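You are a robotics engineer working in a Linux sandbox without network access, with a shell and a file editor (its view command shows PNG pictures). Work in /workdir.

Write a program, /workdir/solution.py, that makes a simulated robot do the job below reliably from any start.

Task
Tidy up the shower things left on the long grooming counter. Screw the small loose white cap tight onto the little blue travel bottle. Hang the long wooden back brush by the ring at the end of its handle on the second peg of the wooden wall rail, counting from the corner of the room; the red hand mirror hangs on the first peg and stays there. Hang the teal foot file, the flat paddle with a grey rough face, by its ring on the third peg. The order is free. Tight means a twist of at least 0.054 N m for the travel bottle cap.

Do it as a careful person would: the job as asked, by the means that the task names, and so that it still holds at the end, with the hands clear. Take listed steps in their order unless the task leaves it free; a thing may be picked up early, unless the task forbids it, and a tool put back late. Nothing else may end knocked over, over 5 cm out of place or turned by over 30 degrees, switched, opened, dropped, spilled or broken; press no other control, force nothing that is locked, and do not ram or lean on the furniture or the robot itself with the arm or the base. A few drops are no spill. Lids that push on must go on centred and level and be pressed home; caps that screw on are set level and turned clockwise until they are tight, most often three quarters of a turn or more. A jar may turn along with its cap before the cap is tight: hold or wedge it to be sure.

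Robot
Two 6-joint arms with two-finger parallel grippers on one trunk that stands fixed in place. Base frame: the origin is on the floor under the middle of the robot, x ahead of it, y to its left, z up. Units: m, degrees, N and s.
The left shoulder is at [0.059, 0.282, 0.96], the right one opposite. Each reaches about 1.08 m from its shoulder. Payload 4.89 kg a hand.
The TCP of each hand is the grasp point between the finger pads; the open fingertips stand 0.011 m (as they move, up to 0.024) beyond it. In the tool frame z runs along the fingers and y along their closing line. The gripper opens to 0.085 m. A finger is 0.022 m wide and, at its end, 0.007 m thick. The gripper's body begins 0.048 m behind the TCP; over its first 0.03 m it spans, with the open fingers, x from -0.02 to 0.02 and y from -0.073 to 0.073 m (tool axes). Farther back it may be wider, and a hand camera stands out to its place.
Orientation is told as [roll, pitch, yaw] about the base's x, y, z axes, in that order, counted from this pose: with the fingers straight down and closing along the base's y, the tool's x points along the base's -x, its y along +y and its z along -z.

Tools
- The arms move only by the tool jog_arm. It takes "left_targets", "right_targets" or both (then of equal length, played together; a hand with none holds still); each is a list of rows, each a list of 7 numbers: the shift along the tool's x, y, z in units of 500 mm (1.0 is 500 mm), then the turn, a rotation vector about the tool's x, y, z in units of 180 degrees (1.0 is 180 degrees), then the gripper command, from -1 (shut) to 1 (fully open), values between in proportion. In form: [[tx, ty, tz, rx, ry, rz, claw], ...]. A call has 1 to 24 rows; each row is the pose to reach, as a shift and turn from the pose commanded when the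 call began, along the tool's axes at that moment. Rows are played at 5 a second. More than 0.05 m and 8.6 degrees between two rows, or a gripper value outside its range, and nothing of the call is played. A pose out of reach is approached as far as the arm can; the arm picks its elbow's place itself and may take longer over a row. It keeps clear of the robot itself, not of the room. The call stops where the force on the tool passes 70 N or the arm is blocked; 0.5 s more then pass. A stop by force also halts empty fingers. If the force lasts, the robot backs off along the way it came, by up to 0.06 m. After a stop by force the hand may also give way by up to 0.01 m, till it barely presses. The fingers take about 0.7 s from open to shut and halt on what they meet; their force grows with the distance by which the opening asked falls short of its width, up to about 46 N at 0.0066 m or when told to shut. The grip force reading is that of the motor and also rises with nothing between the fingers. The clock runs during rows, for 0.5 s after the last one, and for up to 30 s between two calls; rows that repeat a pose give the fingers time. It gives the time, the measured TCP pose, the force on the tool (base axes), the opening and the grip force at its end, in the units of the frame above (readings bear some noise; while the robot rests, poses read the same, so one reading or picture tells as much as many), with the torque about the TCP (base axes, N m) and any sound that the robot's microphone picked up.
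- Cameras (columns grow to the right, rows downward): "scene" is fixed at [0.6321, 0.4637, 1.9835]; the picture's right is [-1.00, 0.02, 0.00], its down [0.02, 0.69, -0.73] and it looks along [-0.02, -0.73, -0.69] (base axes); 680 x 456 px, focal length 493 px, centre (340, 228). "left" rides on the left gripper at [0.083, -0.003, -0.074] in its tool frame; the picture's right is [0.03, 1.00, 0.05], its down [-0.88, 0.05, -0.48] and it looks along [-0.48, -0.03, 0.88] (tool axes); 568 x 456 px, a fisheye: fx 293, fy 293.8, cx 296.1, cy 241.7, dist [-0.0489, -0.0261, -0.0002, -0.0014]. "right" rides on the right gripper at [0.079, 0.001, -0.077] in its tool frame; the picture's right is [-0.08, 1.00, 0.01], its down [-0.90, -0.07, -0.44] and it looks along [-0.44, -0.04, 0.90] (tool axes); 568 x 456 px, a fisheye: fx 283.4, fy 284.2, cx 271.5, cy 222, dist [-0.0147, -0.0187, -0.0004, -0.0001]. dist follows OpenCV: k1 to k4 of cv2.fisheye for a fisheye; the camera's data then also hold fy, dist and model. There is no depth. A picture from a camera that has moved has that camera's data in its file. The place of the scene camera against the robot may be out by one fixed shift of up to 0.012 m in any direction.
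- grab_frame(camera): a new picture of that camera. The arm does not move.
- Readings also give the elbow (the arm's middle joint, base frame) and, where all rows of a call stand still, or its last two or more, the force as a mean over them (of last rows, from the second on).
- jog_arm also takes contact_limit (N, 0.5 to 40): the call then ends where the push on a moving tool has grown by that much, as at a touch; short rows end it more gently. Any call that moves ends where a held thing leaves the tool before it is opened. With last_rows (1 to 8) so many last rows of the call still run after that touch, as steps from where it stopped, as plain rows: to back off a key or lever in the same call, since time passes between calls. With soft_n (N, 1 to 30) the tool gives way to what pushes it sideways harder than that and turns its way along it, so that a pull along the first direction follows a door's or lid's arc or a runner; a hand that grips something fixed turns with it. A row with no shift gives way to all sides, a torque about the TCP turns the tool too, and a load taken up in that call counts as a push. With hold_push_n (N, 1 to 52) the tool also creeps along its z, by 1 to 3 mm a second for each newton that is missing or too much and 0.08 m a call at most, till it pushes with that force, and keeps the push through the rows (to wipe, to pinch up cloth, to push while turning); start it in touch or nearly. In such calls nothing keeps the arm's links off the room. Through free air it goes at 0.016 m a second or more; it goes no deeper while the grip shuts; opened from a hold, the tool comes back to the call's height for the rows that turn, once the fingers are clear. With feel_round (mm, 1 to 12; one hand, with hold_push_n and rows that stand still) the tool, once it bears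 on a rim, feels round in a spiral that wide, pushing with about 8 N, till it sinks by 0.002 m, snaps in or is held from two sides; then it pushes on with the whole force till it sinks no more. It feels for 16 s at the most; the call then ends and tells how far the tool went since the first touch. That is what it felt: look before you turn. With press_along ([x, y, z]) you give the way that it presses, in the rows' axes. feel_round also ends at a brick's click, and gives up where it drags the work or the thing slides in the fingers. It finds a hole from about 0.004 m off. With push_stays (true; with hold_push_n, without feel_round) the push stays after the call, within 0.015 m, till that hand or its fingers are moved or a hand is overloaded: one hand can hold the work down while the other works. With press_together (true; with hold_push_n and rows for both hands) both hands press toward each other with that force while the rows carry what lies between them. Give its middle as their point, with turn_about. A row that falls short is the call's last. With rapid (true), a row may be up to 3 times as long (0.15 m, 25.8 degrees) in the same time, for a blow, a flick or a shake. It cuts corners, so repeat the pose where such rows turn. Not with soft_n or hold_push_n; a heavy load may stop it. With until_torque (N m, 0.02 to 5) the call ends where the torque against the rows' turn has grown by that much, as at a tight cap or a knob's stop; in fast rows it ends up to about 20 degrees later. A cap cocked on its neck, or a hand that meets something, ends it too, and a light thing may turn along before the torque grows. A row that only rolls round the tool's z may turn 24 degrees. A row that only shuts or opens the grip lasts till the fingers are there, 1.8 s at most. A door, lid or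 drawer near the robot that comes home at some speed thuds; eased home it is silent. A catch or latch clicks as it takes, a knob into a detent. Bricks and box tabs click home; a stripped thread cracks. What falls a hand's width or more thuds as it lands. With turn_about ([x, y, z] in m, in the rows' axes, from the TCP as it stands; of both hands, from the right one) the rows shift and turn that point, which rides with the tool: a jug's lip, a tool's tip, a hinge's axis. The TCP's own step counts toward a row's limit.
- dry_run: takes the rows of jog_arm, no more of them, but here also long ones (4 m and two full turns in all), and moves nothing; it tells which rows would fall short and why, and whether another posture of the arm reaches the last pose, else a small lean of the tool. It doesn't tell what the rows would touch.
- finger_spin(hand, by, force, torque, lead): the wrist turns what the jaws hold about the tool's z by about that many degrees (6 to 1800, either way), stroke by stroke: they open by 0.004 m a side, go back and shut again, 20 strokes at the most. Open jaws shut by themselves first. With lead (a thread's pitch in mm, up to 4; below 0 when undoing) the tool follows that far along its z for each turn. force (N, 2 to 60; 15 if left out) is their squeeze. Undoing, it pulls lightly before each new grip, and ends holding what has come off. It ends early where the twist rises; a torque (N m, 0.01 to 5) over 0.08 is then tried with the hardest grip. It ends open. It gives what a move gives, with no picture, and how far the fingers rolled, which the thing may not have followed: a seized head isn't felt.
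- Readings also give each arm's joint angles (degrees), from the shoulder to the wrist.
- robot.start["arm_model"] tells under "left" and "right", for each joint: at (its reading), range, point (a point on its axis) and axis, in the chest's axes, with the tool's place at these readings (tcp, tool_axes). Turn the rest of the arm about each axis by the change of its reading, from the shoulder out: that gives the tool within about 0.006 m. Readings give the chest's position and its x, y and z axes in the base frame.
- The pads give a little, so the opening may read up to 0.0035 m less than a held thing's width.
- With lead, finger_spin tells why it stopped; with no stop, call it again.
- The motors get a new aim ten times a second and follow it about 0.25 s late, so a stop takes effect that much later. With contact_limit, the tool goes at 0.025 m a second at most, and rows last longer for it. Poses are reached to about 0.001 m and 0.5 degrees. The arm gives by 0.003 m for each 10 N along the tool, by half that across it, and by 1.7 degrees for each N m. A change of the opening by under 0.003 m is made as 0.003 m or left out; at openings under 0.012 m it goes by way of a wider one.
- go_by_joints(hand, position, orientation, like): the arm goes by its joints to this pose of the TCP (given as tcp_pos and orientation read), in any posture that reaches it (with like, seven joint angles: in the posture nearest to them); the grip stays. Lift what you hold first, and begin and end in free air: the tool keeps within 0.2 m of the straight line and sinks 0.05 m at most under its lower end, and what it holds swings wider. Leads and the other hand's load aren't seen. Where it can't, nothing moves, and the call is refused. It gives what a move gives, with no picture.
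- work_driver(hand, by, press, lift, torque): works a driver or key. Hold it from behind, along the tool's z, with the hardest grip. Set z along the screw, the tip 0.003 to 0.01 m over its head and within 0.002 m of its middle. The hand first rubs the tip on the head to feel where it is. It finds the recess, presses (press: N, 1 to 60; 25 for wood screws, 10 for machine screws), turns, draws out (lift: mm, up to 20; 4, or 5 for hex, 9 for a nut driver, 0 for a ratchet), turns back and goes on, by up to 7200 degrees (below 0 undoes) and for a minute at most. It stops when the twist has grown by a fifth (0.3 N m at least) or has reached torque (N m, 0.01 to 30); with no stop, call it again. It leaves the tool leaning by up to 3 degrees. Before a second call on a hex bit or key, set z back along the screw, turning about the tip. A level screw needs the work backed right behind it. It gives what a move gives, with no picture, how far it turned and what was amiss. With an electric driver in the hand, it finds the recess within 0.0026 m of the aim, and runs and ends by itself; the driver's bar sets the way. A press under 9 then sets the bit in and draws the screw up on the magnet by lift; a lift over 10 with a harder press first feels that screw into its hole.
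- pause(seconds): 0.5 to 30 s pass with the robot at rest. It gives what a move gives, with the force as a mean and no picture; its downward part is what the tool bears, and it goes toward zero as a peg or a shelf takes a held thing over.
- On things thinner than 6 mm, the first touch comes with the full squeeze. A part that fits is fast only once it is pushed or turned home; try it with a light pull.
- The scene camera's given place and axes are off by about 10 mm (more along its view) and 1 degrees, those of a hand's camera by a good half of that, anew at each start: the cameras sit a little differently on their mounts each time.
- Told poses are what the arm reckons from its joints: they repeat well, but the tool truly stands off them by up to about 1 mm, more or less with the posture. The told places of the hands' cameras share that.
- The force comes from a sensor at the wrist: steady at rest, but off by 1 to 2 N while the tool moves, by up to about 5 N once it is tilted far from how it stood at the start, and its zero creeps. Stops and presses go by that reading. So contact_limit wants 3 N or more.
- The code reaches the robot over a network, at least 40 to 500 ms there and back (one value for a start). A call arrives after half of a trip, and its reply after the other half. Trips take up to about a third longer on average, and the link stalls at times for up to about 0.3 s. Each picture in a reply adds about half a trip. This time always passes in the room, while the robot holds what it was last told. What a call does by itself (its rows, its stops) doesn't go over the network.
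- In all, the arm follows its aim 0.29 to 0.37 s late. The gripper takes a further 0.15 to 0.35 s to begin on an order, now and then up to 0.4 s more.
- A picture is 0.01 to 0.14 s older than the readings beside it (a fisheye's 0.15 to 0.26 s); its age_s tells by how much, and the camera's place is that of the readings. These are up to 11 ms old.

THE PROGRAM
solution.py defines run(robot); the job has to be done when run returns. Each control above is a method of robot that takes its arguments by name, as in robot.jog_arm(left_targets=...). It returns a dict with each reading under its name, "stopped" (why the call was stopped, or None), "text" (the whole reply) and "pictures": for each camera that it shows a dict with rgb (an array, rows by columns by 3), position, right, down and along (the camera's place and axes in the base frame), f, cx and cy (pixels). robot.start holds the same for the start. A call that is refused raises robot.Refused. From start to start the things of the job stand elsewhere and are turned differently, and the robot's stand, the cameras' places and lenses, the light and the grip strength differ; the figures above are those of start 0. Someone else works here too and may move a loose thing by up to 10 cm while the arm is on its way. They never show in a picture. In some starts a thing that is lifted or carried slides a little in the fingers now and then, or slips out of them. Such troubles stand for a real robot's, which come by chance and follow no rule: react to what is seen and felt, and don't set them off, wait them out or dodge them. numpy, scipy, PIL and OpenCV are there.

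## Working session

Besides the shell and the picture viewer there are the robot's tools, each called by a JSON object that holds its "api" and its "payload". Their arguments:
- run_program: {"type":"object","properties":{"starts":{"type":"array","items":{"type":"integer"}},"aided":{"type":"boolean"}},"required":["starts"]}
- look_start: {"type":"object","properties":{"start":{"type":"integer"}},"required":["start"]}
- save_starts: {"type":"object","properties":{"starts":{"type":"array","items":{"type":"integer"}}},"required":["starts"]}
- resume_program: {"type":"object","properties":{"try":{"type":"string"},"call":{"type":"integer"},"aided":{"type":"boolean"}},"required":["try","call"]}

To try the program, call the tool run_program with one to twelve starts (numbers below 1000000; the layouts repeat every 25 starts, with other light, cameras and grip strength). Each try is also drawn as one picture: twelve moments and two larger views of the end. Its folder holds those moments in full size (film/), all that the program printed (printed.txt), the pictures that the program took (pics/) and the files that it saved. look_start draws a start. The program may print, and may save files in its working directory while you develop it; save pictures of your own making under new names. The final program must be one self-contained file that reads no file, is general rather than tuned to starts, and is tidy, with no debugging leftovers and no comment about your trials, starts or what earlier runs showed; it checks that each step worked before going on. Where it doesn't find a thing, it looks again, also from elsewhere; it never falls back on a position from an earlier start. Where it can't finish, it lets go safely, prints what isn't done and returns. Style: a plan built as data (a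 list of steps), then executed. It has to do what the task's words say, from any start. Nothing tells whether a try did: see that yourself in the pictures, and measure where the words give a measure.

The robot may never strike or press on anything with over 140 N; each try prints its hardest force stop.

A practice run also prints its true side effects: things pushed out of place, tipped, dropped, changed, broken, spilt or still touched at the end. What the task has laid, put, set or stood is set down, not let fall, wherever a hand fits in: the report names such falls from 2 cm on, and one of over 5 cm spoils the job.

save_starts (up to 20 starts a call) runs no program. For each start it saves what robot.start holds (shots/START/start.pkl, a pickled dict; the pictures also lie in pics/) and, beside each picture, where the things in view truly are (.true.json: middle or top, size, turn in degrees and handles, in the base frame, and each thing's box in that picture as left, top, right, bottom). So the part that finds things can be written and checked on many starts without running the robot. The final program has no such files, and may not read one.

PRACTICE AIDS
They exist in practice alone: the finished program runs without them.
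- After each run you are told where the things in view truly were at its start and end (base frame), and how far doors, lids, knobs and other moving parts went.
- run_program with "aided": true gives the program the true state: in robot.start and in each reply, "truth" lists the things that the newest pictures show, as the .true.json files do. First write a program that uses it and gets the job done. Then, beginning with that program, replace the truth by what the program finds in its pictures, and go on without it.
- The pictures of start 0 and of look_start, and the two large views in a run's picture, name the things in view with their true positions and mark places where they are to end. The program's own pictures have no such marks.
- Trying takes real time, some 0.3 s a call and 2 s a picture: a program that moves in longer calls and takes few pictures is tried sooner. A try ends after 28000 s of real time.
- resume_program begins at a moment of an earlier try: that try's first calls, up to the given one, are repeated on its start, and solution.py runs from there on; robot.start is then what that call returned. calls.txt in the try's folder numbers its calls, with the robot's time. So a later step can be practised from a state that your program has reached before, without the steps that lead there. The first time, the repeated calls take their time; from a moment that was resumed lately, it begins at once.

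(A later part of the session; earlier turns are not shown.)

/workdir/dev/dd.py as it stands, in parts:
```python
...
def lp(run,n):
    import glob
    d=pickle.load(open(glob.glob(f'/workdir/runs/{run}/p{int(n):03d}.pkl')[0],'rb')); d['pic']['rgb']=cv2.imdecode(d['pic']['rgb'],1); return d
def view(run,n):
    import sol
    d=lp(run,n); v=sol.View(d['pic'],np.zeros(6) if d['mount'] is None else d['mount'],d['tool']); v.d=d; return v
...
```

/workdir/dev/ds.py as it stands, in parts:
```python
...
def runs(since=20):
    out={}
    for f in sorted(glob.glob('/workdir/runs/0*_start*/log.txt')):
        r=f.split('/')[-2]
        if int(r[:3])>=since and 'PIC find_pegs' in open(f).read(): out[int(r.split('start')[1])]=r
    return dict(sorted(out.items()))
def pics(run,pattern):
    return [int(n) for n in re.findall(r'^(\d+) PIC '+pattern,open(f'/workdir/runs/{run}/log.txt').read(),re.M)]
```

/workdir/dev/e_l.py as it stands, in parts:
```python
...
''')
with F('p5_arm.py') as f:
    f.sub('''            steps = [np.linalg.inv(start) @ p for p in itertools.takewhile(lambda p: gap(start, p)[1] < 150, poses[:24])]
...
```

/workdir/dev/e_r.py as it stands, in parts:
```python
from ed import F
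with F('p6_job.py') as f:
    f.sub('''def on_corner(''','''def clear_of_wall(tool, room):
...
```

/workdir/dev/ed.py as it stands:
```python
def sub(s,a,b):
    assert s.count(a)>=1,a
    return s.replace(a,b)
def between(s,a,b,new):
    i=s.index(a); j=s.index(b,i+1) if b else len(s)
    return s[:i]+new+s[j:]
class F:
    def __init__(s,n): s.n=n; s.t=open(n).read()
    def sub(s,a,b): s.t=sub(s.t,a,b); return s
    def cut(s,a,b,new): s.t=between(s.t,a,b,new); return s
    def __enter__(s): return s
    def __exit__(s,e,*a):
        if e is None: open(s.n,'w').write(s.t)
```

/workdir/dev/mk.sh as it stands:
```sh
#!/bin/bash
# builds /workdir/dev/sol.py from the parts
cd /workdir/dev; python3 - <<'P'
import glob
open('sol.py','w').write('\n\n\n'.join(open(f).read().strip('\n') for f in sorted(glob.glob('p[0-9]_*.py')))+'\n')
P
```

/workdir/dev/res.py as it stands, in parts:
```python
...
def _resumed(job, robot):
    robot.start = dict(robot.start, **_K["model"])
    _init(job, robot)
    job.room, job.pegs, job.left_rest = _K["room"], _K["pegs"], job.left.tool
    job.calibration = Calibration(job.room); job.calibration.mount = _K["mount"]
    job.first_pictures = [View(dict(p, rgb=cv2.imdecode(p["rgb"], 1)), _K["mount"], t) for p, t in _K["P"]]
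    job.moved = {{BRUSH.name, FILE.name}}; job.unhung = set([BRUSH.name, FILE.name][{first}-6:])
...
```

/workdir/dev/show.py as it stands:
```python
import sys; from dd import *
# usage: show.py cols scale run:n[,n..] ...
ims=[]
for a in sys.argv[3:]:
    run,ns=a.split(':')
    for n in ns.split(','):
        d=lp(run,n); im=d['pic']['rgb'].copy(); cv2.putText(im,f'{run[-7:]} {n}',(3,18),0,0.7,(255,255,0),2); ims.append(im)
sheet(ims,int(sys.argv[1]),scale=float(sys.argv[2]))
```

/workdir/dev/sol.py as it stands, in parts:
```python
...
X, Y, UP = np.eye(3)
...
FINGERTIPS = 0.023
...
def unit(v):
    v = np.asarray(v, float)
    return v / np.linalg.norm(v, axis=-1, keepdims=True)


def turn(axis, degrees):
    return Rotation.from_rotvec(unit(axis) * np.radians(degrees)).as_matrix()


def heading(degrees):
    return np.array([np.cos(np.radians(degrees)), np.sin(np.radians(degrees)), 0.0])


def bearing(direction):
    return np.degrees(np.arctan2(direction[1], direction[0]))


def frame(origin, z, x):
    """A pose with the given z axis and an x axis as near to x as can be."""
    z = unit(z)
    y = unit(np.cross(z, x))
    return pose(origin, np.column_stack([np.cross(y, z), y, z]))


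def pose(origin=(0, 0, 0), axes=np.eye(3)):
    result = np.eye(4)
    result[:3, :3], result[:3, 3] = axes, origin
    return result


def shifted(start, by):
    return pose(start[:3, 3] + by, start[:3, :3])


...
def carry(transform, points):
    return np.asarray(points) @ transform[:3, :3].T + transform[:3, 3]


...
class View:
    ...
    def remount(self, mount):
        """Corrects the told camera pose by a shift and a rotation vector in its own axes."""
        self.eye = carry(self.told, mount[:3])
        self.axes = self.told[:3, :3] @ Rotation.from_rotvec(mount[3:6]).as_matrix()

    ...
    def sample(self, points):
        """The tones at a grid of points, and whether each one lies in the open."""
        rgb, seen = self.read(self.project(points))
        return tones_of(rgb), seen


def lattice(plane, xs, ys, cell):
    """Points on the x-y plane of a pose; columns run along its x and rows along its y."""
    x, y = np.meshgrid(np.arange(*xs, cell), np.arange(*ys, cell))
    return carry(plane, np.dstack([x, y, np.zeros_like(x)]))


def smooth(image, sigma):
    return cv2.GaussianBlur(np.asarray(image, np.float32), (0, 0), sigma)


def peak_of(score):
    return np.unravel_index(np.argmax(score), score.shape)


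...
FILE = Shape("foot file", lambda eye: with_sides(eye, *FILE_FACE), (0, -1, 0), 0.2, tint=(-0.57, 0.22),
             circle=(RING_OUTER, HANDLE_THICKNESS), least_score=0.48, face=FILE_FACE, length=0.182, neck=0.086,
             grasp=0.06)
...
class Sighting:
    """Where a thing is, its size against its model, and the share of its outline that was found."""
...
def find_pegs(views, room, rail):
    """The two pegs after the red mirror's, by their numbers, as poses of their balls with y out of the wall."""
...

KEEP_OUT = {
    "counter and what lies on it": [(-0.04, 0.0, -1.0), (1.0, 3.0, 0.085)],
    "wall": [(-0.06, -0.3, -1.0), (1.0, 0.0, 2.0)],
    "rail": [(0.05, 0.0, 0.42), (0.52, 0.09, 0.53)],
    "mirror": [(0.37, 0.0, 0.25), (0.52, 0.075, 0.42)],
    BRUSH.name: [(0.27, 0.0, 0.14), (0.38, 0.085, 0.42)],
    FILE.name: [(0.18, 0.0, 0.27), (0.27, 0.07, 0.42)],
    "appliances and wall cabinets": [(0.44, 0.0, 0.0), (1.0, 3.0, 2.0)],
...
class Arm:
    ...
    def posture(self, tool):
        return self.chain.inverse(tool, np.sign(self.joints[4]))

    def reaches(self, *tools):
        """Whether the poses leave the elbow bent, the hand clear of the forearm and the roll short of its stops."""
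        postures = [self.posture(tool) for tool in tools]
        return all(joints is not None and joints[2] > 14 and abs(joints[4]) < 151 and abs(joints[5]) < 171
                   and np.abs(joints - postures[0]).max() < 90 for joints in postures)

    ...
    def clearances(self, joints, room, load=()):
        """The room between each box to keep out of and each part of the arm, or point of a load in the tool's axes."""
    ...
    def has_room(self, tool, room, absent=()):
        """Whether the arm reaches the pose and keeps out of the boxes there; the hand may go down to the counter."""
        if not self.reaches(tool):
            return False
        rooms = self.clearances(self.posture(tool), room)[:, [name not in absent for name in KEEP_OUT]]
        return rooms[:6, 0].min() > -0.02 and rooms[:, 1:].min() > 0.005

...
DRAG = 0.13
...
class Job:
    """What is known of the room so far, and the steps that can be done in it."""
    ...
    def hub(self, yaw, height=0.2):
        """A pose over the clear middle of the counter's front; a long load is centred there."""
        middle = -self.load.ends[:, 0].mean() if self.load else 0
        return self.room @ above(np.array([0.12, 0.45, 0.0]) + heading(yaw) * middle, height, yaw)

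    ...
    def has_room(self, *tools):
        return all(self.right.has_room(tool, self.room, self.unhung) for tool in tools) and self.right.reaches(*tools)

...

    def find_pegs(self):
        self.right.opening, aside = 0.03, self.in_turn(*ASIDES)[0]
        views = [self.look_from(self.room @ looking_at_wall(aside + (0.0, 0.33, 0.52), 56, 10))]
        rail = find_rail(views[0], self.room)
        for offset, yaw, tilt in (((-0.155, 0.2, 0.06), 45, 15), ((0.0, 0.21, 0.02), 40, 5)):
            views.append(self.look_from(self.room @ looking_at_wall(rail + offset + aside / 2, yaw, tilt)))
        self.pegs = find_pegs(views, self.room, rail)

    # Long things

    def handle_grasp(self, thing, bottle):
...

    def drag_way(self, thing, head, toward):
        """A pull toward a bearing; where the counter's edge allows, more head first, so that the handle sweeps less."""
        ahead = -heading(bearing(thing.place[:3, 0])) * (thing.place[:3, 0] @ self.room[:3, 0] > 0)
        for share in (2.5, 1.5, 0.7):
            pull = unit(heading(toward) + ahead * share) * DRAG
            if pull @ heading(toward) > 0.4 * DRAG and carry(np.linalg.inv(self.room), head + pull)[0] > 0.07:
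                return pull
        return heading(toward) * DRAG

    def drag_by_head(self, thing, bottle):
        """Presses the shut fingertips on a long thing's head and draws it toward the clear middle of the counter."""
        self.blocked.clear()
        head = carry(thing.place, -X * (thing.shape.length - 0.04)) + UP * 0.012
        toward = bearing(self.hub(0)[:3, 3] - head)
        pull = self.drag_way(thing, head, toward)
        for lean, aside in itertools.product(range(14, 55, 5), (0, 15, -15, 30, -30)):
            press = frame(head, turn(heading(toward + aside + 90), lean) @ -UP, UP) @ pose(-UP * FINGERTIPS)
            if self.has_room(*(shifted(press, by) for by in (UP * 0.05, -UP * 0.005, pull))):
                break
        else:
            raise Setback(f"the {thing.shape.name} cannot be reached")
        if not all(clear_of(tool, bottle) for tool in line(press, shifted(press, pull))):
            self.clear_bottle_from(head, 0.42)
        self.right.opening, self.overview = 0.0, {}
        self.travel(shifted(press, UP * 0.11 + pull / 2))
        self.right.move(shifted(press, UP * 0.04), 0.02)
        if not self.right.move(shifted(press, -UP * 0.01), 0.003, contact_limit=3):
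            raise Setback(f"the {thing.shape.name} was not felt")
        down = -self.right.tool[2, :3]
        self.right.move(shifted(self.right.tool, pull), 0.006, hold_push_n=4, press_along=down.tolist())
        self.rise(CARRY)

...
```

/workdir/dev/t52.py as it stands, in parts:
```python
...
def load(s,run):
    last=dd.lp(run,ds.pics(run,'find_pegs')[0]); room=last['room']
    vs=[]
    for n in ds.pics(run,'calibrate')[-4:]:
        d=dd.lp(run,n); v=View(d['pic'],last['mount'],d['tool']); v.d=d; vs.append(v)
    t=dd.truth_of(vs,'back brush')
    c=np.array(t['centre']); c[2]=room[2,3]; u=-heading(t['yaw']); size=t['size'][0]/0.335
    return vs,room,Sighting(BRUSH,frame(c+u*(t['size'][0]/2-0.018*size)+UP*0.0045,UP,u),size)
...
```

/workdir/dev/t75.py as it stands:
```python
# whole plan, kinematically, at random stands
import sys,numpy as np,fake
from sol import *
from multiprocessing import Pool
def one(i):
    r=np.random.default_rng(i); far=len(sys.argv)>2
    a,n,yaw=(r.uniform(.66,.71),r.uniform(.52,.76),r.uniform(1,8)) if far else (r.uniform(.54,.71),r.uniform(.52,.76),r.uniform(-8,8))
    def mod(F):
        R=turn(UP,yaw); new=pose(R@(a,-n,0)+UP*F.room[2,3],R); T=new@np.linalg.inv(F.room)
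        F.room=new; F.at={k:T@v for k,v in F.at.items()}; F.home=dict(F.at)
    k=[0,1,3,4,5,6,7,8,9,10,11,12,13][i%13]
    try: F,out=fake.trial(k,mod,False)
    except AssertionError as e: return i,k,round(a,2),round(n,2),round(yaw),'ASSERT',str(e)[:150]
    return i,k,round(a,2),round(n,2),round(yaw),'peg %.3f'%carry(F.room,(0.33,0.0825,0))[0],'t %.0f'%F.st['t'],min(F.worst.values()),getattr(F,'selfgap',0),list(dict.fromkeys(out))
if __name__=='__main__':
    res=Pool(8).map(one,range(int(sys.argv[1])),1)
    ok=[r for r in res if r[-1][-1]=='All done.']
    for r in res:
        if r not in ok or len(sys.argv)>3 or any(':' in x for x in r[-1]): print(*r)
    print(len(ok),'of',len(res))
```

```bash
cd /workdir/dev; cat t77.py | head -30; cat t78.py | head -30; cat > t88.py <<'E'
import sol,dd,ds,pickle,numpy as np
from sol import *
st=pickle.load(open('/workdir/shots/0/start.pkl','rb'))
R=type('R',(),dict(start=st)); j=Job(R)
run='033_start17'; d=dd.lp(run,ds.pics(run,'hang>')[0]); j.room=d['room']; j.unhung={FILE.name}
thing=Sighting(FILE,frame((1.018,-.7165,.8756),UP,heading(-11.7)))
I=np.linalg.inv(j.room); np.set_printoptions(precision=3)
head = carry(thing.place, -X * (thing.shape.length - 0.04)) + UP * 0.012
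toward = bearing(j.hub(0)[:3, 3] - head); print(carry(I,head),toward)
for pull in (j.drag_way(thing,head,toward),heading(toward)*DRAG):
    print('pull',pull@j.room[:3,:3])
    for lean, aside in itertools.product(range(14, 55, 5), (0, 15, -15, 30, -30)):
        press = frame(head, turn(heading(toward + aside + 90), lean) @ -UP, UP) @ pose(-UP * FINGERTIPS)
        T=[shifted(press, by) for by in (UP * 0.05, -UP * 0.005, pull)]
        ok=[j.has_room(t) for t in T]
        if ok[0] and ok[1]: print(lean,aside,ok[2],j.has_room(*T),j.right.posture(T[1]).round(),j.right.posture(T[2]))
E
python3 t88.py
```

```text
import sys; sys.argv=['x','1','far']
import t75,fake,numpy as np
from sol import *
for i in (56,79): print(*t75.one(i))
for k in (5,8,12):
    def mod(F):
        p=F.at['cap'][:3,3]; root=np.array([0.06,-0.42,p[2]]); F.at['cap']=pose(root+unit(p-root)*0.96)
    fake.trial(k,mod)
# touch spot on recorded surveys
import pickle,numpy as np,dd,ds
from sol import *
st=pickle.load(open('/workdir/shots/0/start.pkl','rb')); P=pickle.load(open('small.pkl','rb'))
class R: start=st
by={s%25:r for s,r in ds.runs(27).items()}
for k,r in sorted(by.items()):
    vs=[dd.view(r,n) for n in ds.pics(r,'calibrate')[-4:]]; d=dd.lp(r,ds.pics(r,'touch_counter')[-1])
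    j=Job(R); j.room=d['room']; [v.remount(d['mount']) for v in vs]; j.overview['front']=vs
    s=j.handy_spot(Sighting(BOTTLE,pose(carry(j.room,P[k,'oo bottle']*(1,1,0))))); pts,free=bare_spots(vs,j.room)
    print(k,(carry(np.linalg.inv(j.room),s)*1000).round()[:2],'free %.3f'%free[peak_of(-np.linalg.norm(pts-s,axis=2))],'before',(carry(np.linalg.inv(j.room),d['tool'][:3,3])*1000).round()[:2])
[0.252 0.02  0.027] 102.56653432780674
pull [-0.118  0.054  0.   ]
pull [-0.038  0.124  0.   ]
```

```bash
cd /workdir/dev; cat >> t88.py <<'E'
names=list(KEEP_OUT)
for lean, aside in itertools.product((14,24,34,44,54,64), (0, 30, -30,60)):
    press = shifted(frame(head, turn(heading(toward + aside + 90), lean) @ -UP, UP) @ pose(-UP * FINGERTIPS),-UP*.005)
    out=[]
    for t in (press,shifted(press,UP*.055)):
        q=j.right.posture(t)
        if q is None: out.append('none'); continue
        c=j.right.clearances(q,j.room); c[6:,0]=1; c[:6,0]+=.025; c[:,5]=1; k=peak_of(-c)
        out.append((j.right.reaches(t),q.round()[[2,4,5]].tolist(),int(k[0]),names[k[1]][:8],float(c[k].round(3))))
    print(lean,aside,*out)
E
python3 t88.py; diff <(sed -n '/^KEEP_OUT/,/^class Load/p' bak/sol_032.py) <(sed -n '/^KEEP_OUT/,/^class Load/p' sol.py) | head -60
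```

```text
[0.252 0.02  0.027] 102.56653432780674
pull [-0.118  0.054  0.   ]
pull [-0.038  0.124  0.   ]
14 0 (True, [50.0, 101.0, -127.0], 3, 'wall', -0.073) (True, [45.0, 101.0, -127.0], 3, 'wall', -0.073)
14 30 (True, [58.0, 95.0, -159.0], 3, 'wall', -0.087) (True, [54.0, 95.0, -159.0], 3, 'wall', -0.087)
14 -30 (True, [38.0, 104.0, -96.0], 3, 'wall', -0.074) (True, [31.0, 104.0, -96.0], 3, 'wall', -0.074)
14 60 (True, [60.0, 87.0, 170.0], 3, 'wall', -0.11) (True, [56.0, 87.0, 170.0], 3, 'wall', -0.11)
24 0 (True, [57.0, 110.0, -126.0], 3, 'wall', -0.038) (True, [53.0, 110.0, -126.0], 3, 'wall', -0.038)
24 30 (True, [68.0, 99.0, -159.0], 3, 'wall', -0.062) (True, [65.0, 99.0, -159.0], 3, 'wall', -0.062)
24 -30 (True, [37.0, 114.0, -93.0], 6, 'back bru', -0.043) (True, [31.0, 114.0, -93.0], 6, 'back bru', -0.052)
24 60 (True, [72.0, 86.0, 170.0], 3, 'wall', -0.101) (True, [69.0, 86.0, 170.0], 3, 'wall', -0.101)
34 0 (True, [62.0, 119.0, -126.0], 6, 'back bru', -0.016) (True, [59.0, 119.0, -126.0], 6, 'back bru', -0.024)
34 30 (True, [76.0, 103.0, -159.0], 3, 'wall', -0.039) (True, [74.0, 103.0, -159.0], 3, 'wall', -0.039)
34 -30 (True, [37.0, 124.0, -90.0], 6, 'back bru', -0.035) (True, [31.0, 124.0, -90.0], 6, 'back bru', -0.056)
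34 60 (True, [81.0, 84.0, 170.0], 3, 'wall', -0.094) (True, [78.0, 84.0, 170.0], 3, 'wall', -0.094)
44 0 (True, [66.0, 127.0, -127.0], 7, 'back bru', -0.007) (True, [64.0, 127.0, -127.0], 6, 'back bru', -0.018)
44 30 (True, [81.0, 108.0, -161.0], 3, 'wall', -0.02) (True, [80.0, 108.0, -161.0], 3, 'wall', -0.02)
44 -30 (True, [36.0, 134.0, -86.0], 7, 'back bru', -0.025) (True, [31.0, 134.0, -86.0], 6, 'back bru', -0.049)
44 60 (False, [87.0, 82.0, 171.0], 3, 'wall', -0.07) (False, [86.0, 82.0, 171.0], 3, 'wall', -0.07)
54 0 (True, [68.0, 136.0, -131.0], 7, 'back bru', 0.0) (True, [67.0, 136.0, -131.0], 6, 'back bru', -0.01)
54 30 (True, [84.0, 111.0, -163.0], 3, 'counter ', -0.02) (True, [84.0, 111.0, -163.0], 3, 'wall', -0.005)
54 -30 (True, [34.0, 144.0, -82.0], 7, 'back bru', -0.03) (True, [30.0, 144.0, -82.0], 6, 'back bru', -0.036)
54 60 (False, [91.0, 80.0, 172.0], 3, 'wall', -0.051) (False, [90.0, 80.0, 172.0], 3, 'wall', -0.051)
64 0 (True, [67.0, 144.0, -137.0], 3, 'counter ', -0.048) (True, [67.0, 144.0, -137.0], 6, 'back bru', -0.001)
64 30 (True, [85.0, 115.0, -167.0], 3, 'counter ', -0.07) (True, [85.0, 115.0, -167.0], 3, 'counter ', -0.015)
64 -30 (False, [32.0, 153.0, -76.0], 7, 'back bru', -0.022) (False, [29.0, 153.0, -76.0], 6, 'back bru', -0.024)
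64 60 (False, [92.0, 78.0, 174.0], 4, 'counter ', -0.055) (False, [93.0, 78.0, 174.0], 3, 'wall', -0.04)
55c55
<         poses = [between for leg in zip([self.tool] + poses, poses) for between in line(*leg, 0.045, 8.2)]
---
>         poses = [between for leg in zip([self.tool, *poses], poses) for between in line(*leg, 0.045, 8.2)]
127a128,131
> DRAG = 0.13
> LEANING_GRIP = 0.03, 16
> RING_DEPTH = 0.031
> ATTITUDES = list(itertools.product(np.arange(0, 46, 1.5), range(0, 29, 4), range(-8, 41, 4)))
175a180,185
> 
> 
> def threading_way(peg, attitude):
>     """A ring's poses before the peg's ball, just past it and on the shaft."""
>     over_ball = ring_on(peg, 0, *attitude)
>     return [over_ball @ pose(UP * 0.03), over_ball @ pose(-UP * 0.003), ring_on(peg, RING_DEPTH, *attitude)]
```

```bash
cd /workdir/dev; sed -n 259,345p /workdir/runs/032_start17/calls.txt | awk '{printf "%s:%s:%s ",$1,$2,substr($4,1,1)}'; echo; ls /workdir/runs/032_start17/pics/*.png | wc -l; grep -n "PIC" /workdir/runs/036_start17/log.txt | head -14 | tr '\n' ' '; python3 show.py 3 0.8 036_start17:30,33,36
```

```text
259:438.0:p 260:438.1:g 261:441.6:j 262:442.7:p 263:442.8:g 264:446.6:j 265:447.7:p 266:447.8:g 267:451.1:j 268:452.2:p 269:452.3:g 270:456.8:j 271:457.9:p 272:458.0:g 273:461.5:j 274:462.6:p 275:462.7:g 276:466.3:j 277:467.4:p 278:467.5:g 279:470.8:j 280:471.9:p 281:472.0:g 282:474.2:j 283:475.4:p 284:475.4:g 285:477.3:j 286:478.4:p 287:478.5:g 288:480.2:j 289:481.3:p 290:481.4:g 291:483.1:j 292:484.2:p 293:484.3:g 294:486.1:j 295:487.2:p 296:487.3:g 297:490.0:j 298:491.1:p 299:491.3:g 300:502.9:j 301:504.6:j 302:508.6:j 303:513.7:j 304:517.4:j 305:522.1:j 306:523.2:p 307:523.4:g 308:526.8:j 309:527.9:p 310:528.0:g 311:531.9:j 312:533.0:p 313:533.1:g 314:536.3:j 315:537.4:p 316:537.5:g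 317:542.3:j 318:543.4:p 319:543.5:g 320:547.0:j 321:548.1:p 322:548.2:g 323:552.1:j 324:553.2:p 325:553.3:g 326:556.5:j 327:557.6:p 328:557.8:g 329:560.0:j 330:561.1:p 331:561.2:g 332:563.1:j 333:564.2:p 334:564.3:g 335:565.9:j 336:567.0:p 337:567.1:g 338:568.8:j 339:569.9:p 340:570.0:g 341:571.9:j 342:573.0:p 343:573.1:g 344:575.7:j 345:576.8:p 
182
6:3 PIC find>seek>survey 8:6 PIC find>seek>survey 10:9 PIC find>seek>survey 12:12 PIC find>seek>survey 15:15 PIC pick_by_handle>find>seek 17:18 PIC pick_by_handle>find>seek 19:21 PIC pick_by_handle>find>seek 21:24 PIC pick_by_handle>find>seek 23:27 PIC pick_by_handle>find>seek 25:30 PIC pick_by_handle>find>seek 27:33 PIC pick_by_handle>find>seek 29:36 PIC pick_by_handle>find>seek 31:39 PIC pick_by_handle>find>seek 33:42 PIC pick_by_handle>find>seek 
```

View /workdir/pics/z.png

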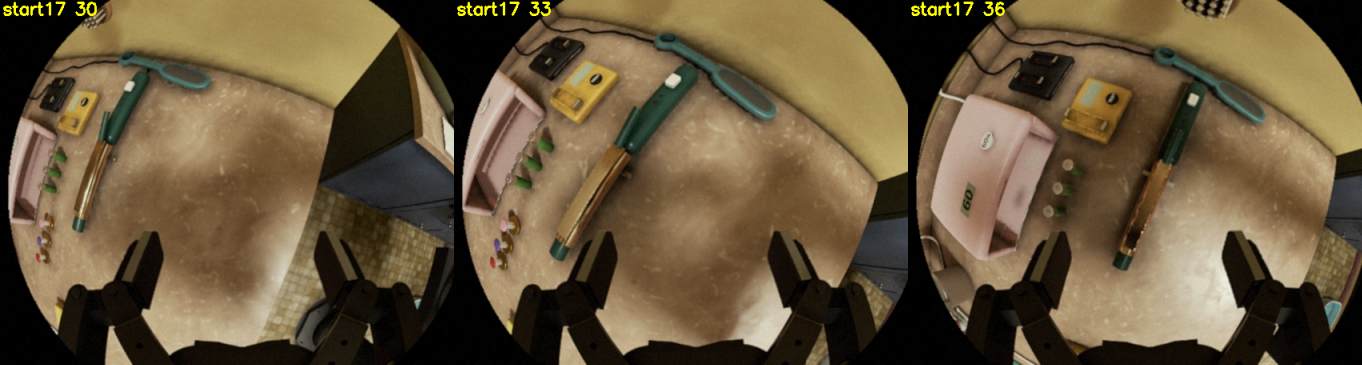

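```bash
cd /workdir/dev; sed -n '/^def find_rail/,/^def hangs_on/p' p4_shapes.py; cat > t89.py <<'E'
import sol,dd,ds,pickle,numpy as np
from sol import *
out=[]
for s,run in ds.runs(26).items():
    if not ds.pics(run,'hang>'): continue
    T={t['name']:t for n in ds.pics(run,'find_pegs') for t in dd.lp(run,n)['truth']}; p=T['second peg']
    A=turn(UP,p['yaw']+180); TR=pose(p['top']-A@(0.33,0.05,0),A)
    d=dd.lp(run,ds.pics(run,'hang>')[0]); q=np.linalg.inv(TR)@d['pegs'][2]
    # true front edge from calibrated pictures
    vs=[dd.view(run,n) for n in ds.pics(run,'calibrate')[-4:]]; [v.remount(d['mount']) for v in vs]
    P=d['pegs'][2]; Rm=pose([*carry(P,(-0.33,-0.06,0))[:2],d['room'][2,3]],P[:3,:3]); e=[]
    for ys in ((0.1,0.3),(0.5,0.7)):
        t,seen=vs[0 if ys[0]<.3 else 2].sample(lattice(Rm,(-.08,.05),ys,.001)); g=np.abs(np.median(np.diff(smooth(t,1),axis=1),axis=0)).sum(1); e.append(np.argmax(g)-80)
    out.append([*q[:3,3]*1000,bearing(q[:3,0]),*e])
out=np.array(out); print(len(out))
for n,f in (('min',np.min),('med',np.median),('max',np.max),('std',np.std)): print(n,f(out,axis=0))
print(np.sort(out[:,4]),np.sort(out[:,5]))
E
python3 t89.py
```

```text
def find_rail(view, room):
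    """The middle of the rail in the room frame: a band across the wall that is redder and darker than the wall."""
    points = lattice(frame((0, 0.015, 0), -Y, X), (0.0, 0.75), (0.25, 0.75), 0.005)
    tones, seen = view.sample(carry(room, points))
    wood = tones[..., RED] - 0.3 * tones[..., LIGHT]
    band = ndimage.uniform_filter(np.clip(wood - np.median(wood[seen]), -0.1, 0.25) * seen, (10, 80), mode="constant")
    score = band - np.maximum(np.roll(band, 13, axis=0), np.roll(band, -13, axis=0))
    if score.max() < 0.1:
        raise Setback("the rail is not to be seen")
    return points[peak_of(score)]


def find_pegs(views, room, rail):
    """The two pegs after the red mirror's, by their numbers, as poses of their balls with y out of the wall."""
    def in_a_row(pair):
        steps = np.diff(np.array([mirror, pair[0].point, pair[1].point]) @ room[:3, :3], axis=0)
        return np.ptp(steps[:, 0]) < 0.03 and np.all(np.abs(steps[1, 1:]) < (0.008, 0.003))

    cell = 0.0025
    xs, ys, zs = rail[0] + np.array([-0.26, 0.26]), (-0.03, 0.13), rail[2] + np.arange(-0.04, 0.04, cell)
    points = np.array([lattice(shifted(room, UP * z), xs, ys, cell) for z in zs])
    brass, red, count = 1, 1, 0
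    for view in views:
        tones, seen = view.sample(points.reshape(-1, points.shape[2], 3))
        wood, _ = view.sample(lattice(room @ frame(rail, -Y, X), (-0.1, 0.1), (-0.015, 0.015), cell))
        tones -= np.median(wood, (0, 1))
        pink = tones[..., RED] + tones[..., BLUE]
        brass = brass * np.where(seen, np.clip(tones @ PEG.hue / 0.8, 0, 1) * (pink < 0.15), 1)
        red = red * np.where(seen, np.clip(pink / 0.4, 0, 1), 1)
        count = count + seen
    brass, red = (np.reshape(layer * (count > 1), points.shape[:3]) for layer in (brass, red))
    red = ndimage.uniform_filter(red, (12, 3, 5))
    if red.max() < 0.4:
        raise Setback("the red mirror is not to be seen")
    mirror = points[peak_of(red)]
    rods = ndimage.uniform_filter(brass, (3, 27, 3), mode="constant")
    peaks = (rods == ndimage.maximum_filter(rods, (len(zs) * 2, 130, 41))) & (rods > 0.15)
    fits = [fit(views, Sighting(PEG, pose(middle, room[:3, :3]) @ pose(ball)), (0.01, 0.01, 0.01, 2, 0, 2, 0.03))
            for middle in sorted(points[peaks], key=lambda point: -point @ room[:3, 0])
            if (mirror - middle) @ room[:3, 0] > 0.05
            for ball in itertools.product((0, -0.007), np.arange(0.027, 0.053, 0.005), [0])]
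    pairs = list(filter(in_a_row, itertools.combinations([found for found in fits if found.support > 0.65], 2)))
    if not pairs:
        raise Setback("the pegs beside the mirror are not to be seen")
    second, third = (found.point for found in max(pairs, key=lambda pair: pair[0].support + pair[1].support))
    return {2: frame(second, UP, second - third), 3: frame(third, UP, second - third)}


def hangs_on(view, peg):
67
min [327.4  79.2  -4.4  -2.9 -43.  -50. ]
med [329.7  82.8  -2.6  -0.3 -16.  -17. ]
max [331.2  86.2  -0.6   1.3 -11.   -3. ]
std [0.7 1.2 0.8 0.8 4.1 7.5]
[-43. -28. -21. -21. -19. -19. -19. -19. -18. -18. -18. -18. -18. -18. -18. -18. -18. -17. -17. -17. -17. -17. -17. -17. -16. -16. -16. -16. -16. -16. -16. -16. -16. -16. -16. -16. -15. -15. -15. -15. -15. -15. -15.
 -15. -15. -15. -15. -15. -15. -15. -15. -15. -15. -15. -14. -14. -14. -14. -14. -14. -14. -13. -12. -12. -12. -11. -11.] [-50. -31. -31. -30. -30. -29. -27. -26. -25. -25. -25. -24. -23. -22. -22. -22. -21. -21. -21. -21. -21. -20. -20. -20. -19. -19. -18. -18. -18. -18. -18. -18. -18. -17. -17. -17. -17. -16. -16. -16. -16. -15. -15.
 -15. -15. -14. -14. -14. -14. -14. -14. -14. -14. -13. -13. -12. -12. -11. -11. -10. -10.  -9.  -8.  -6.  -3.  -3.  -3.]
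```

```bash
cd /workdir/dev; cat > t89.py <<'E'
import sol,dd,ds,pickle,numpy as np
from sol import *
out=[]
for s,run in list(ds.runs(26).items())[::2]:
    if not ds.pics(run,'hang>'): continue
    T={t['name']:t for n in ds.pics(run,'find_pegs') for t in dd.lp(run,n)['truth']}; p=T['second peg']
    A=turn(UP,p['yaw']+180)
    d=dd.lp(run,ds.pics(run,'hang>')[0])
    vs=[dd.view(run,n) for n in ds.pics(run,'picture_counter')[-6:]]; [v.remount(d['mount']) for v in vs]
    Rm=pose([*d['pegs'][2][:2,3],d['room'][2,3]],A); e=[]
    for v in vs[1:3]:
        t,seen=v.sample(lattice(Rm,(-.25,-.05),(-.12,-.03),.001)); g=np.median(np.diff(smooth(t,1.5),axis=0),axis=1)@(0,1,1); e.append(np.argmax(g)-119.5)
    out.append(e)
out=np.array(out); print(len(out))
for n,f in (('min',np.min),('med',np.median),('max',np.max),('std',np.std)): print(n,f(out,axis=0))
E
python3 t89.py; cat t34.py; sed -n 1,25p t61.py
```

```text
34
min [-80.5 -81.5]
med [-75.5 -75.5]
max [-73.5 -72.5]
std [1.3 1.4]
import fake,pickle,sol,sys
from sol import *
from multiprocessing import Pool
D=pickle.load(open('fallen.pkl','rb'))
def one(i):
    s,label,place,room,bare,bottle=D[i]
    def mod(F):
        F.room=room; F.at[{'brush':'back brush','file':'foot file'}[label]]=place; F.bare=lambda *a:bare
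        for n in F.home: F.home[n][2,3]=room[2,3]+0.0045*(' ' in n)
    plan=list(sol.PLAN); sol.PLAN[:]=[p for p in plan[:6]]+[plan[6 if label=='brush' else 7]]
    F,out=fake.trial(s-25,mod,False); sol.PLAN[:]=plan
    return f'{s} {label} q5 {F.q5:.0f} {list(F.worst.values())} {list(dict.fromkeys(out))}'
for r in Pool(2).imap(one,range(len(D))): print(r[:260])
# find_fallen on every recorded call
from dd import *; import sol,ds,glob,re,sys,time; from sol import *
from multiprocessing import Pool
def cases(pat):
    J=[]
    for f in sorted(glob.glob(f'/workdir/runs/{pat}/log.txt')):
        run=f.split('/')[-2]; P=[]; name=None; seen={}
        for l in open(f):
            m=re.match(r'(\d+) PIC',l)
            if m: P.append(int(m.group(1)))
            m=re.match(r'!!!! (hang the|see that the) (back brush|foot file)',l)
            if m: name=m.group(2)
            if l.startswith('   = find_fallen') and name:
                t=truth_of([type('V',(),{'d':pickle.load(open(f[:-7]+f'p{n:03d}.pkl','rb'))}) for n in P[-10:]],name); key=(name,t and tuple(t['centre']))
                seen[key]=seen.get(key,0)+1
                if t and seen[key]<=(3 if '113' in run else 1): J.append((run,P[-10:],name,t))
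    return J
def views(c):
    run,ns,name,t=c; B=[view(run,n) for n in ns]; A=[view(run,n) for n in ds.pics(run,'calibrate')[-4:]+ds.pics(run,'picture_counter')[-6:]]
    return A,B,B[0].d['room'],BRUSH if 'brush' in name else FILE
def job(c):
    run,ns,name,t=c; A,B,room,shape=views(c); t0=time.time(); f=find_fallen(B,A,shape,room)
    if f is None: return f'{run}:{ns[0]} {name} None {carry(np.linalg.inv(room),t["centre"])*100} tilt {t["tilt"]}',-1,0
    e=carry(np.linalg.inv(f.place),t['centre'])+X*(t['size'][0]/2-0.018)
    return f'{run}:{ns[0]} {name} sup {f.support:.2f} err {e*1000} tilt {np.degrees(np.arccos(f.place[2,2])):.0f}/{t["tilt"]} dir {-heading(t["yaw"])@f.place[:3,0]:.1f} {time.time()-t0:.0f}s',f.support,np.abs(e[:2]).max()*1e3
```

```bash
cd /workdir/dev; python3 - <<'E'
from ed import F
with F('p5_arm.py') as f:
    f.sub('KEEP_OUT = {','SECOND_PEG = 0.345, 0.076\nKEEP_OUT = {')
    f.sub('"mirror": [(0.37, 0.0, 0.25)','"mirror": [(0.39, 0.0, 0.25)')
    f.sub('[(0.27, 0.0, 0.14), (0.38, 0.085, 0.42)]','[(0.3, 0.0, 0.14), (0.39, 0.085, 0.42)]')
    f.sub('[(0.18, 0.0, 0.27), (0.27, 0.07, 0.42)]','[(0.2, 0.0, 0.27), (0.27, 0.07, 0.42)]')
with F('p6_job.py') as f:
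    f.sub('''    def find_pegs(self):
''','''    def find_pegs(self):
        """Measures the pegs from close by, which also tells more exactly where the room lies."""
''')
    f.sub('''        self.pegs = find_pegs(views, self.room, rail)
''','''        self.pegs = find_pegs(views, self.room, rail)
        error = carry(np.linalg.inv(self.room), self.pegs[2][:3, 3])[:2] - SECOND_PEG
        self.room = self.room @ pose((*np.clip(error, -0.03, 0.03), 0))
''')
    f.cut('    def drag_way(self','    def drag_by_head','''    def drag_ways(self, thing, head, toward):
        """Pulls toward a bearing; where the counter's edge allows, first with the head leading, which sweeps less."""
        ahead = -heading(bearing(thing.place[:3, 0])) * (thing.place[:3, 0] @ self.room[:3, 0] > 0)
        for share in (2.5, 1.5, 0.7):
            pull = unit(heading(toward) + ahead * share) * DRAG
            if pull @ heading(toward) > 0.4 * DRAG and carry(np.linalg.inv(self.room), head + pull)[0] > 0.07:
                yield pull
        yield heading(toward) * DRAG

''')
    f.sub('''        pull = self.drag_way(thing, head, toward)
        for lean, aside in itertools.product(range(14, 55, 5), (0, 15, -15, 30, -30)):
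''','''        pulls = self.drag_ways(thing, head, toward)
        for pull, lean, aside in itertools.product(pulls, range(14, 55, 5), (0, 15, -15, 30, -30)):
''')
E
./mk.sh; cat > t88.py <<'E'
import sol,dd,ds,pickle,numpy as np
from sol import *
st=pickle.load(open('/workdir/shots/0/start.pkl','rb'))
R=type('R',(),dict(start=st)); rooms=pickle.load(open('rooms.pkl','rb'))
def job(k):
    j=Job(R); j.room,j.pegs=rooms[k]; e=carry(np.linalg.inv(j.room), j.pegs[2][:3, 3])[:2] - SECOND_PEG; j.room=j.room@pose((*e,0)); j.unhung={FILE.name}; return j
def drag(j,thing):
    head = carry(thing.place, -X * (thing.shape.length - 0.04)) + UP * 0.012
    toward = bearing(j.hub(0)[:3, 3] - head)
    for pull,lean, aside in itertools.product(j.drag_ways(thing,head,toward),range(14, 55, 5), (0, 15, -15, 30, -30)):
        press = frame(head, turn(heading(toward + aside + 90), lean) @ -UP, UP) @ pose(-UP * FINGERTIPS)
        if j.has_room(*[shifted(press, by) for by in (UP * 0.05, -UP * 0.005, pull)]): return round(bearing(pull@j.room[:3,:3])),lean,aside
j=job(17); th=Sighting(FILE,frame((1.018,-.7165,.8756),UP,heading(-11.7))); print(carry(np.linalg.inv(j.room)@th.place,-X*(FILE.length-.04))*1000,drag(j,th))
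for y in (0.03,0.06):
  for x in (0.1,0.17,0.24,0.3,0.36):
    r=[drag(j:=job(k),Sighting(FILE,j.room@pose((x+FILE.length-.04,y,0.005)))) for k in range(0,25,2)]
    print(x,y,' '.join('%d/%d'%a[:2] if a else '-' for a in r))
E
python3 t88.py
```

```text
[240.8  31.8  14.3] (155, 34, 0)
0.1 0.03 87/34 87/34 87/34 87/34 87/39 87/34 87/34 87/39 87/39 87/39 87/34 87/34 87/34
0.17 0.03 129/34 129/34 129/34 129/34 129/39 129/34 129/34 129/39 129/39 129/39 129/34 129/34 129/34
0.24 0.03 161/34 161/34 161/39 161/39 161/39 161/34 161/39 161/39 161/39 161/39 161/34 161/39 161/34
0.3 0.03 - - - - - - - - - - - - -
0.36 0.03 - - - - - - - - - - - - -
0.1 0.06 87/24 87/24 87/29 87/29 87/34 87/24 87/29 87/29 87/29 87/29 87/24 87/29 87/24
0.17 0.06 130/29 130/24 130/29 130/29 130/34 130/24 130/29 130/29 130/29 130/29 130/29 130/29 130/29
0.24 0.06 161/29 161/24 161/29 161/29 161/34 161/24 161/29 161/29 161/34 161/29 161/29 161/29 161/29
0.3 0.06 - - - - - - - - - - - - -
0.36 0.06 - - - - - - - - - - - - -
```

```bash
cd /workdir/dev; python3 - <<'E'
from ed import F
with F('res.py') as f:
    f.sub('''    job.calibration = Calibration''','''    job.room = job.room @ pose((*(carry(np.linalg.inv(job.room), job.pegs[2][:3, 3])[:2] - SECOND_PEG), 0))
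    job.calibration = Calibration''')
E
python3 res.py 033_start17 7 8
```

```text
(no output)
```

{"api": "resume_program", "payload": {"try": "032_start17", "call": 259, "aided": true}}

```text
start 17: the program ran to its end; ended at 678 s after 136 calls; force stops 0; side effects: none; picture: runs/037_start17/film.png
truly, at the start (base frame, m): travel shampoo bottle middle [0.694, -0.2, 0.901], turned -16.0 degrees; back brush middle [0.871, -0.393, 0.873], turned -96.0 degrees; second peg top [0.985, -0.685, 1.344], turned 176.0 degrees; pumice foot file middle [0.767, -0.432, 0.865], turned -95.0 degrees; third peg top [0.875, -0.677, 1.344], turned 176.0 degrees
truly, at the end (base frame, m): travel shampoo bottle middle [0.694, -0.2, 0.901], turned -16.0 degrees; back brush middle [0.985, -0.676, 1.183], turned -175.0 degrees; second peg top [0.985, -0.685, 1.344], turned 176.0 degrees; pumice foot file middle [0.876, -0.673, 1.251], turned 2.0 degrees; third peg top [0.875, -0.677, 1.344], turned 176.0 degrees; hand mirror middle [1.095, -0.693, 1.246], turned 142.0 degrees; curling iron clamp middle [0.968, -0.516, 0.899], turned to -0.0 degrees (shut 0.0, open 22.0); curling iron middle [0.967, -0.528, 0.876], turned -92.0 degrees
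truly, parts that move: curling iron clamp turns from 0 (shut) to 22 (open) degrees: -0 at the start, -0 to -0 on the way, -0 at the end; curling iron switch slides from 0 (shut) to 12 (open) mm: 0 at the start, 0 to 0 on the way, 0 at the end; battery tester test button slides from 0 (shut) to 3 (open) mm: -0 at the start, -0 to -0 on the way, -0 at the end; right counter top drawer slides from 0 (shut) to 504 (open) mm: 0 at the start, 0 to 0 on the way, 0 at the end; nail lamp start button slides from 0 (shut) to 3 (open) mm: -0 at the start, -0 to -0 on the way, -0 at the end; electric toothbrush power button slides from 0 (shut) to 3 (open) mm: -0 at the start, -0 to -0 on the way, -0 at the end
All done.
```

```bash
cd /workdir/dev; grep -v "PIC\|survey>travel\|seek>travel" /workdir/runs/037_start17/log.txt | cut -c1-170 | sed -n 5,36p; python3 - <<'E'
import dd,ds
for run,ns in (('033_start17',ds.pics('033_start17','calibrate')),('037_start17',ds.pics('037_start17','')[:14]),('037_start17',ds.pics('037_start17','')[-20:])):
    t={t['name']:t for n in ns for t in dd.lp(run,n)['truth']}['curling iron']; print(run,t['centre'],t['yaw'])
E
cp sol.py ../solution.py; cp sol.py bak/sol_037.py
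```

```text
   = find_on_counter None
   = find_fallen FILE [1018.1, -716.7, 875.6] yaw -11.7 size 1.000 support 0.94 in hand [106.5, 618.1, 267.0] 5.7s
   = find_on_counter BOTTLE [692.6, -199.8, 860.8] yaw 0.0 size 0.997 support 0.92 in hand [-218.3, 128.6, 98.8] 1.1s
43 505.7 bring_into_the_open>drag_by_head>travel r  [820.8, -644.2, 1012.1] q6 -123.9 F [-0.4, 0.5, -1.4] Mz 0.05 w 0.0 45.4 
44 507.5 pick_by_handle>bring_into_the_open>drag_by_head r  [876.9, -675.3, 942.2] q6 -124.9 F [-0.6, 1.2, -2.1] Mz 0.07 w 0.0 45.6 
45 511.5 pick_by_handle>bring_into_the_open>drag_by_head r {'contact_limit': 3} [876.8, -675.0, 898.1] q6 -124.9 F [-0.7, 1.4, -0.4] Mz 0.06 w 0.0 46.3 stopped in row 17 
      TRUE foot file [938.0, -700.0, 873.0] (168.0, 174) in hand [16.2, -54.9, 41.5]
46 516.7 pick_by_handle>bring_into_the_open>drag_by_head r {'hold_push_n': 4} [763.9, -612.1, 894.6] q6 -122.6 F [0.6, 0.5, 3.9] Mz 0.1 w 0.0 53.1 
      TRUE foot file [819.0, -654.0, 865.0] (153.0, 180) in hand [26.2, -45.4, 54.1]
47 519.4 drag_by_head>rise>glide r  [764.0, -612.2, 1003.3] q6 -122.6 F [-0.6, 1.2, -1.7] Mz 0.06 w 0.0 46.2 
      TRUE foot file [819.0, -653.0, 865.0] (153.0, 180) in hand [-35.2, -45.1, 143.3]
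   = find_on_counter None
   = find_fallen FILE [891.2, -690.3, 864.2] yaw -26.9 size 1.000 support 0.93 in hand [-12.6, 600.1, 216.4] 6.0s
   = find_on_counter BOTTLE [692.6, -199.7, 860.8] yaw 0.0 size 0.996 support 0.95 in hand [-218.7, 127.2, 98.1] 1.8s
90 592.0 bring_into_the_open>drag_by_head>travel r  [771.2, -553.5, 1005.4] q6 -101.5 F [-0.6, 0.3, -0.1] Mz 0.05 w 0.0 50.6 
91 593.8 pick_by_handle>bring_into_the_open>drag_by_head r  [765.1, -618.9, 936.2] q6 -107.0 F [0.1, 0.5, -1.0] Mz 0.03 w 0.0 50.5 
92 597.6 pick_by_handle>bring_into_the_open>drag_by_head r {'contact_limit': 3} [765.0, -618.8, 895.0] q6 -107.0 F [-0.8, 1.1, 0.6] Mz 0.07 w 0.0 52.7 stopped in row 16 (
93 602.8 pick_by_handle>bring_into_the_open>drag_by_head r {'hold_push_n': 4} [775.1, -489.5, 894.9] q6 -96.1 F [-0.7, -0.5, 4.9] Mz 0.05 w 0.0 52.5 
      TRUE foot file [829.0, -524.0, 865.0] (152.0, 180) in hand [19.0, -56.2, 38.3]
94 605.5 drag_by_head>rise>glide r  [774.9, -488.9, 1003.2] q6 -96.1 F [-0.4, 1.0, -0.9] Mz 0.03 w 0.0 50.5 
      TRUE foot file [828.0, -524.0, 865.0] (152.0, 180) in hand [-15.3, -55.5, 140.8]
   = find_on_counter FILE [900.0, -560.6, 865.3] yaw -27.5 size 1.003 support 0.92 in hand [157.4, -41.4, 272.8] 1.1s
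   = find_on_counter BOTTLE [692.6, -199.7, 860.8] yaw 0.0 size 1.001 support 0.91 in hand [-175.5, 163.6, 129.9] 1.9s
107 630.4 pick_by_handle>follow>travel r  [820.2, -457.4, 990.2] q6 -165.5 F [0.0, 0.3, 0.1] Mz 0.01 w 0.0365 0.0 
   = find_on_counter FILE [900.4, -561.8, 865.3] yaw -27.9 size 1.001 support 0.92 in hand [119.5, 56.1, 124.8] 0.2s
   = find_on_counter None
112 634.7 pick_by_handle>take>travel r  [847.3, -534.3, 984.0] q6 -170.0 F [-0.4, 0.6, 0.0] Mz 0.01 w 0.0365 0.0 
113 636.0 hang>pick_by_handle>take r  [847.1, -533.2, 934.4] q6 -169.9 F [0.0, 0.6, 0.2] Mz 0.02 w 0.0365 0.1 
   = fit FILE [900.7, -561.7, 865.3] yaw -27.8 size 0.994 support 0.85 in hand [60.6, -0.1, 68.9] 0.0s
116 640.7 hang>pick_by_handle>take r {'contact_limit': 5} [847.2, -534.2, 884.0] q6 -170.0 F [0.0, 0.2, 0.0] Mz 0.03 w 0.0365 0.1 
117 642.2 pick_by_handle>take>grip r  [847.3, -534.2, 884.3] q6 -170.0 F [0.2, 0.2, 1.0] Mz 0.01 w 0.0167 61.8 
118 645.2 pick_by_handle>rise>glide r  [846.9, -533.8, 1005.2] q6 -170.0 F [-0.1, 0.0, -0.7] Mz -0.02 w 0.0167 62.6 
033_start17 [0.966, -0.544, 0.876] -94.0
037_start17 [0.966, -0.544, 0.876] -94.0
037_start17 [0.967, -0.528, 0.876] -92.0
```

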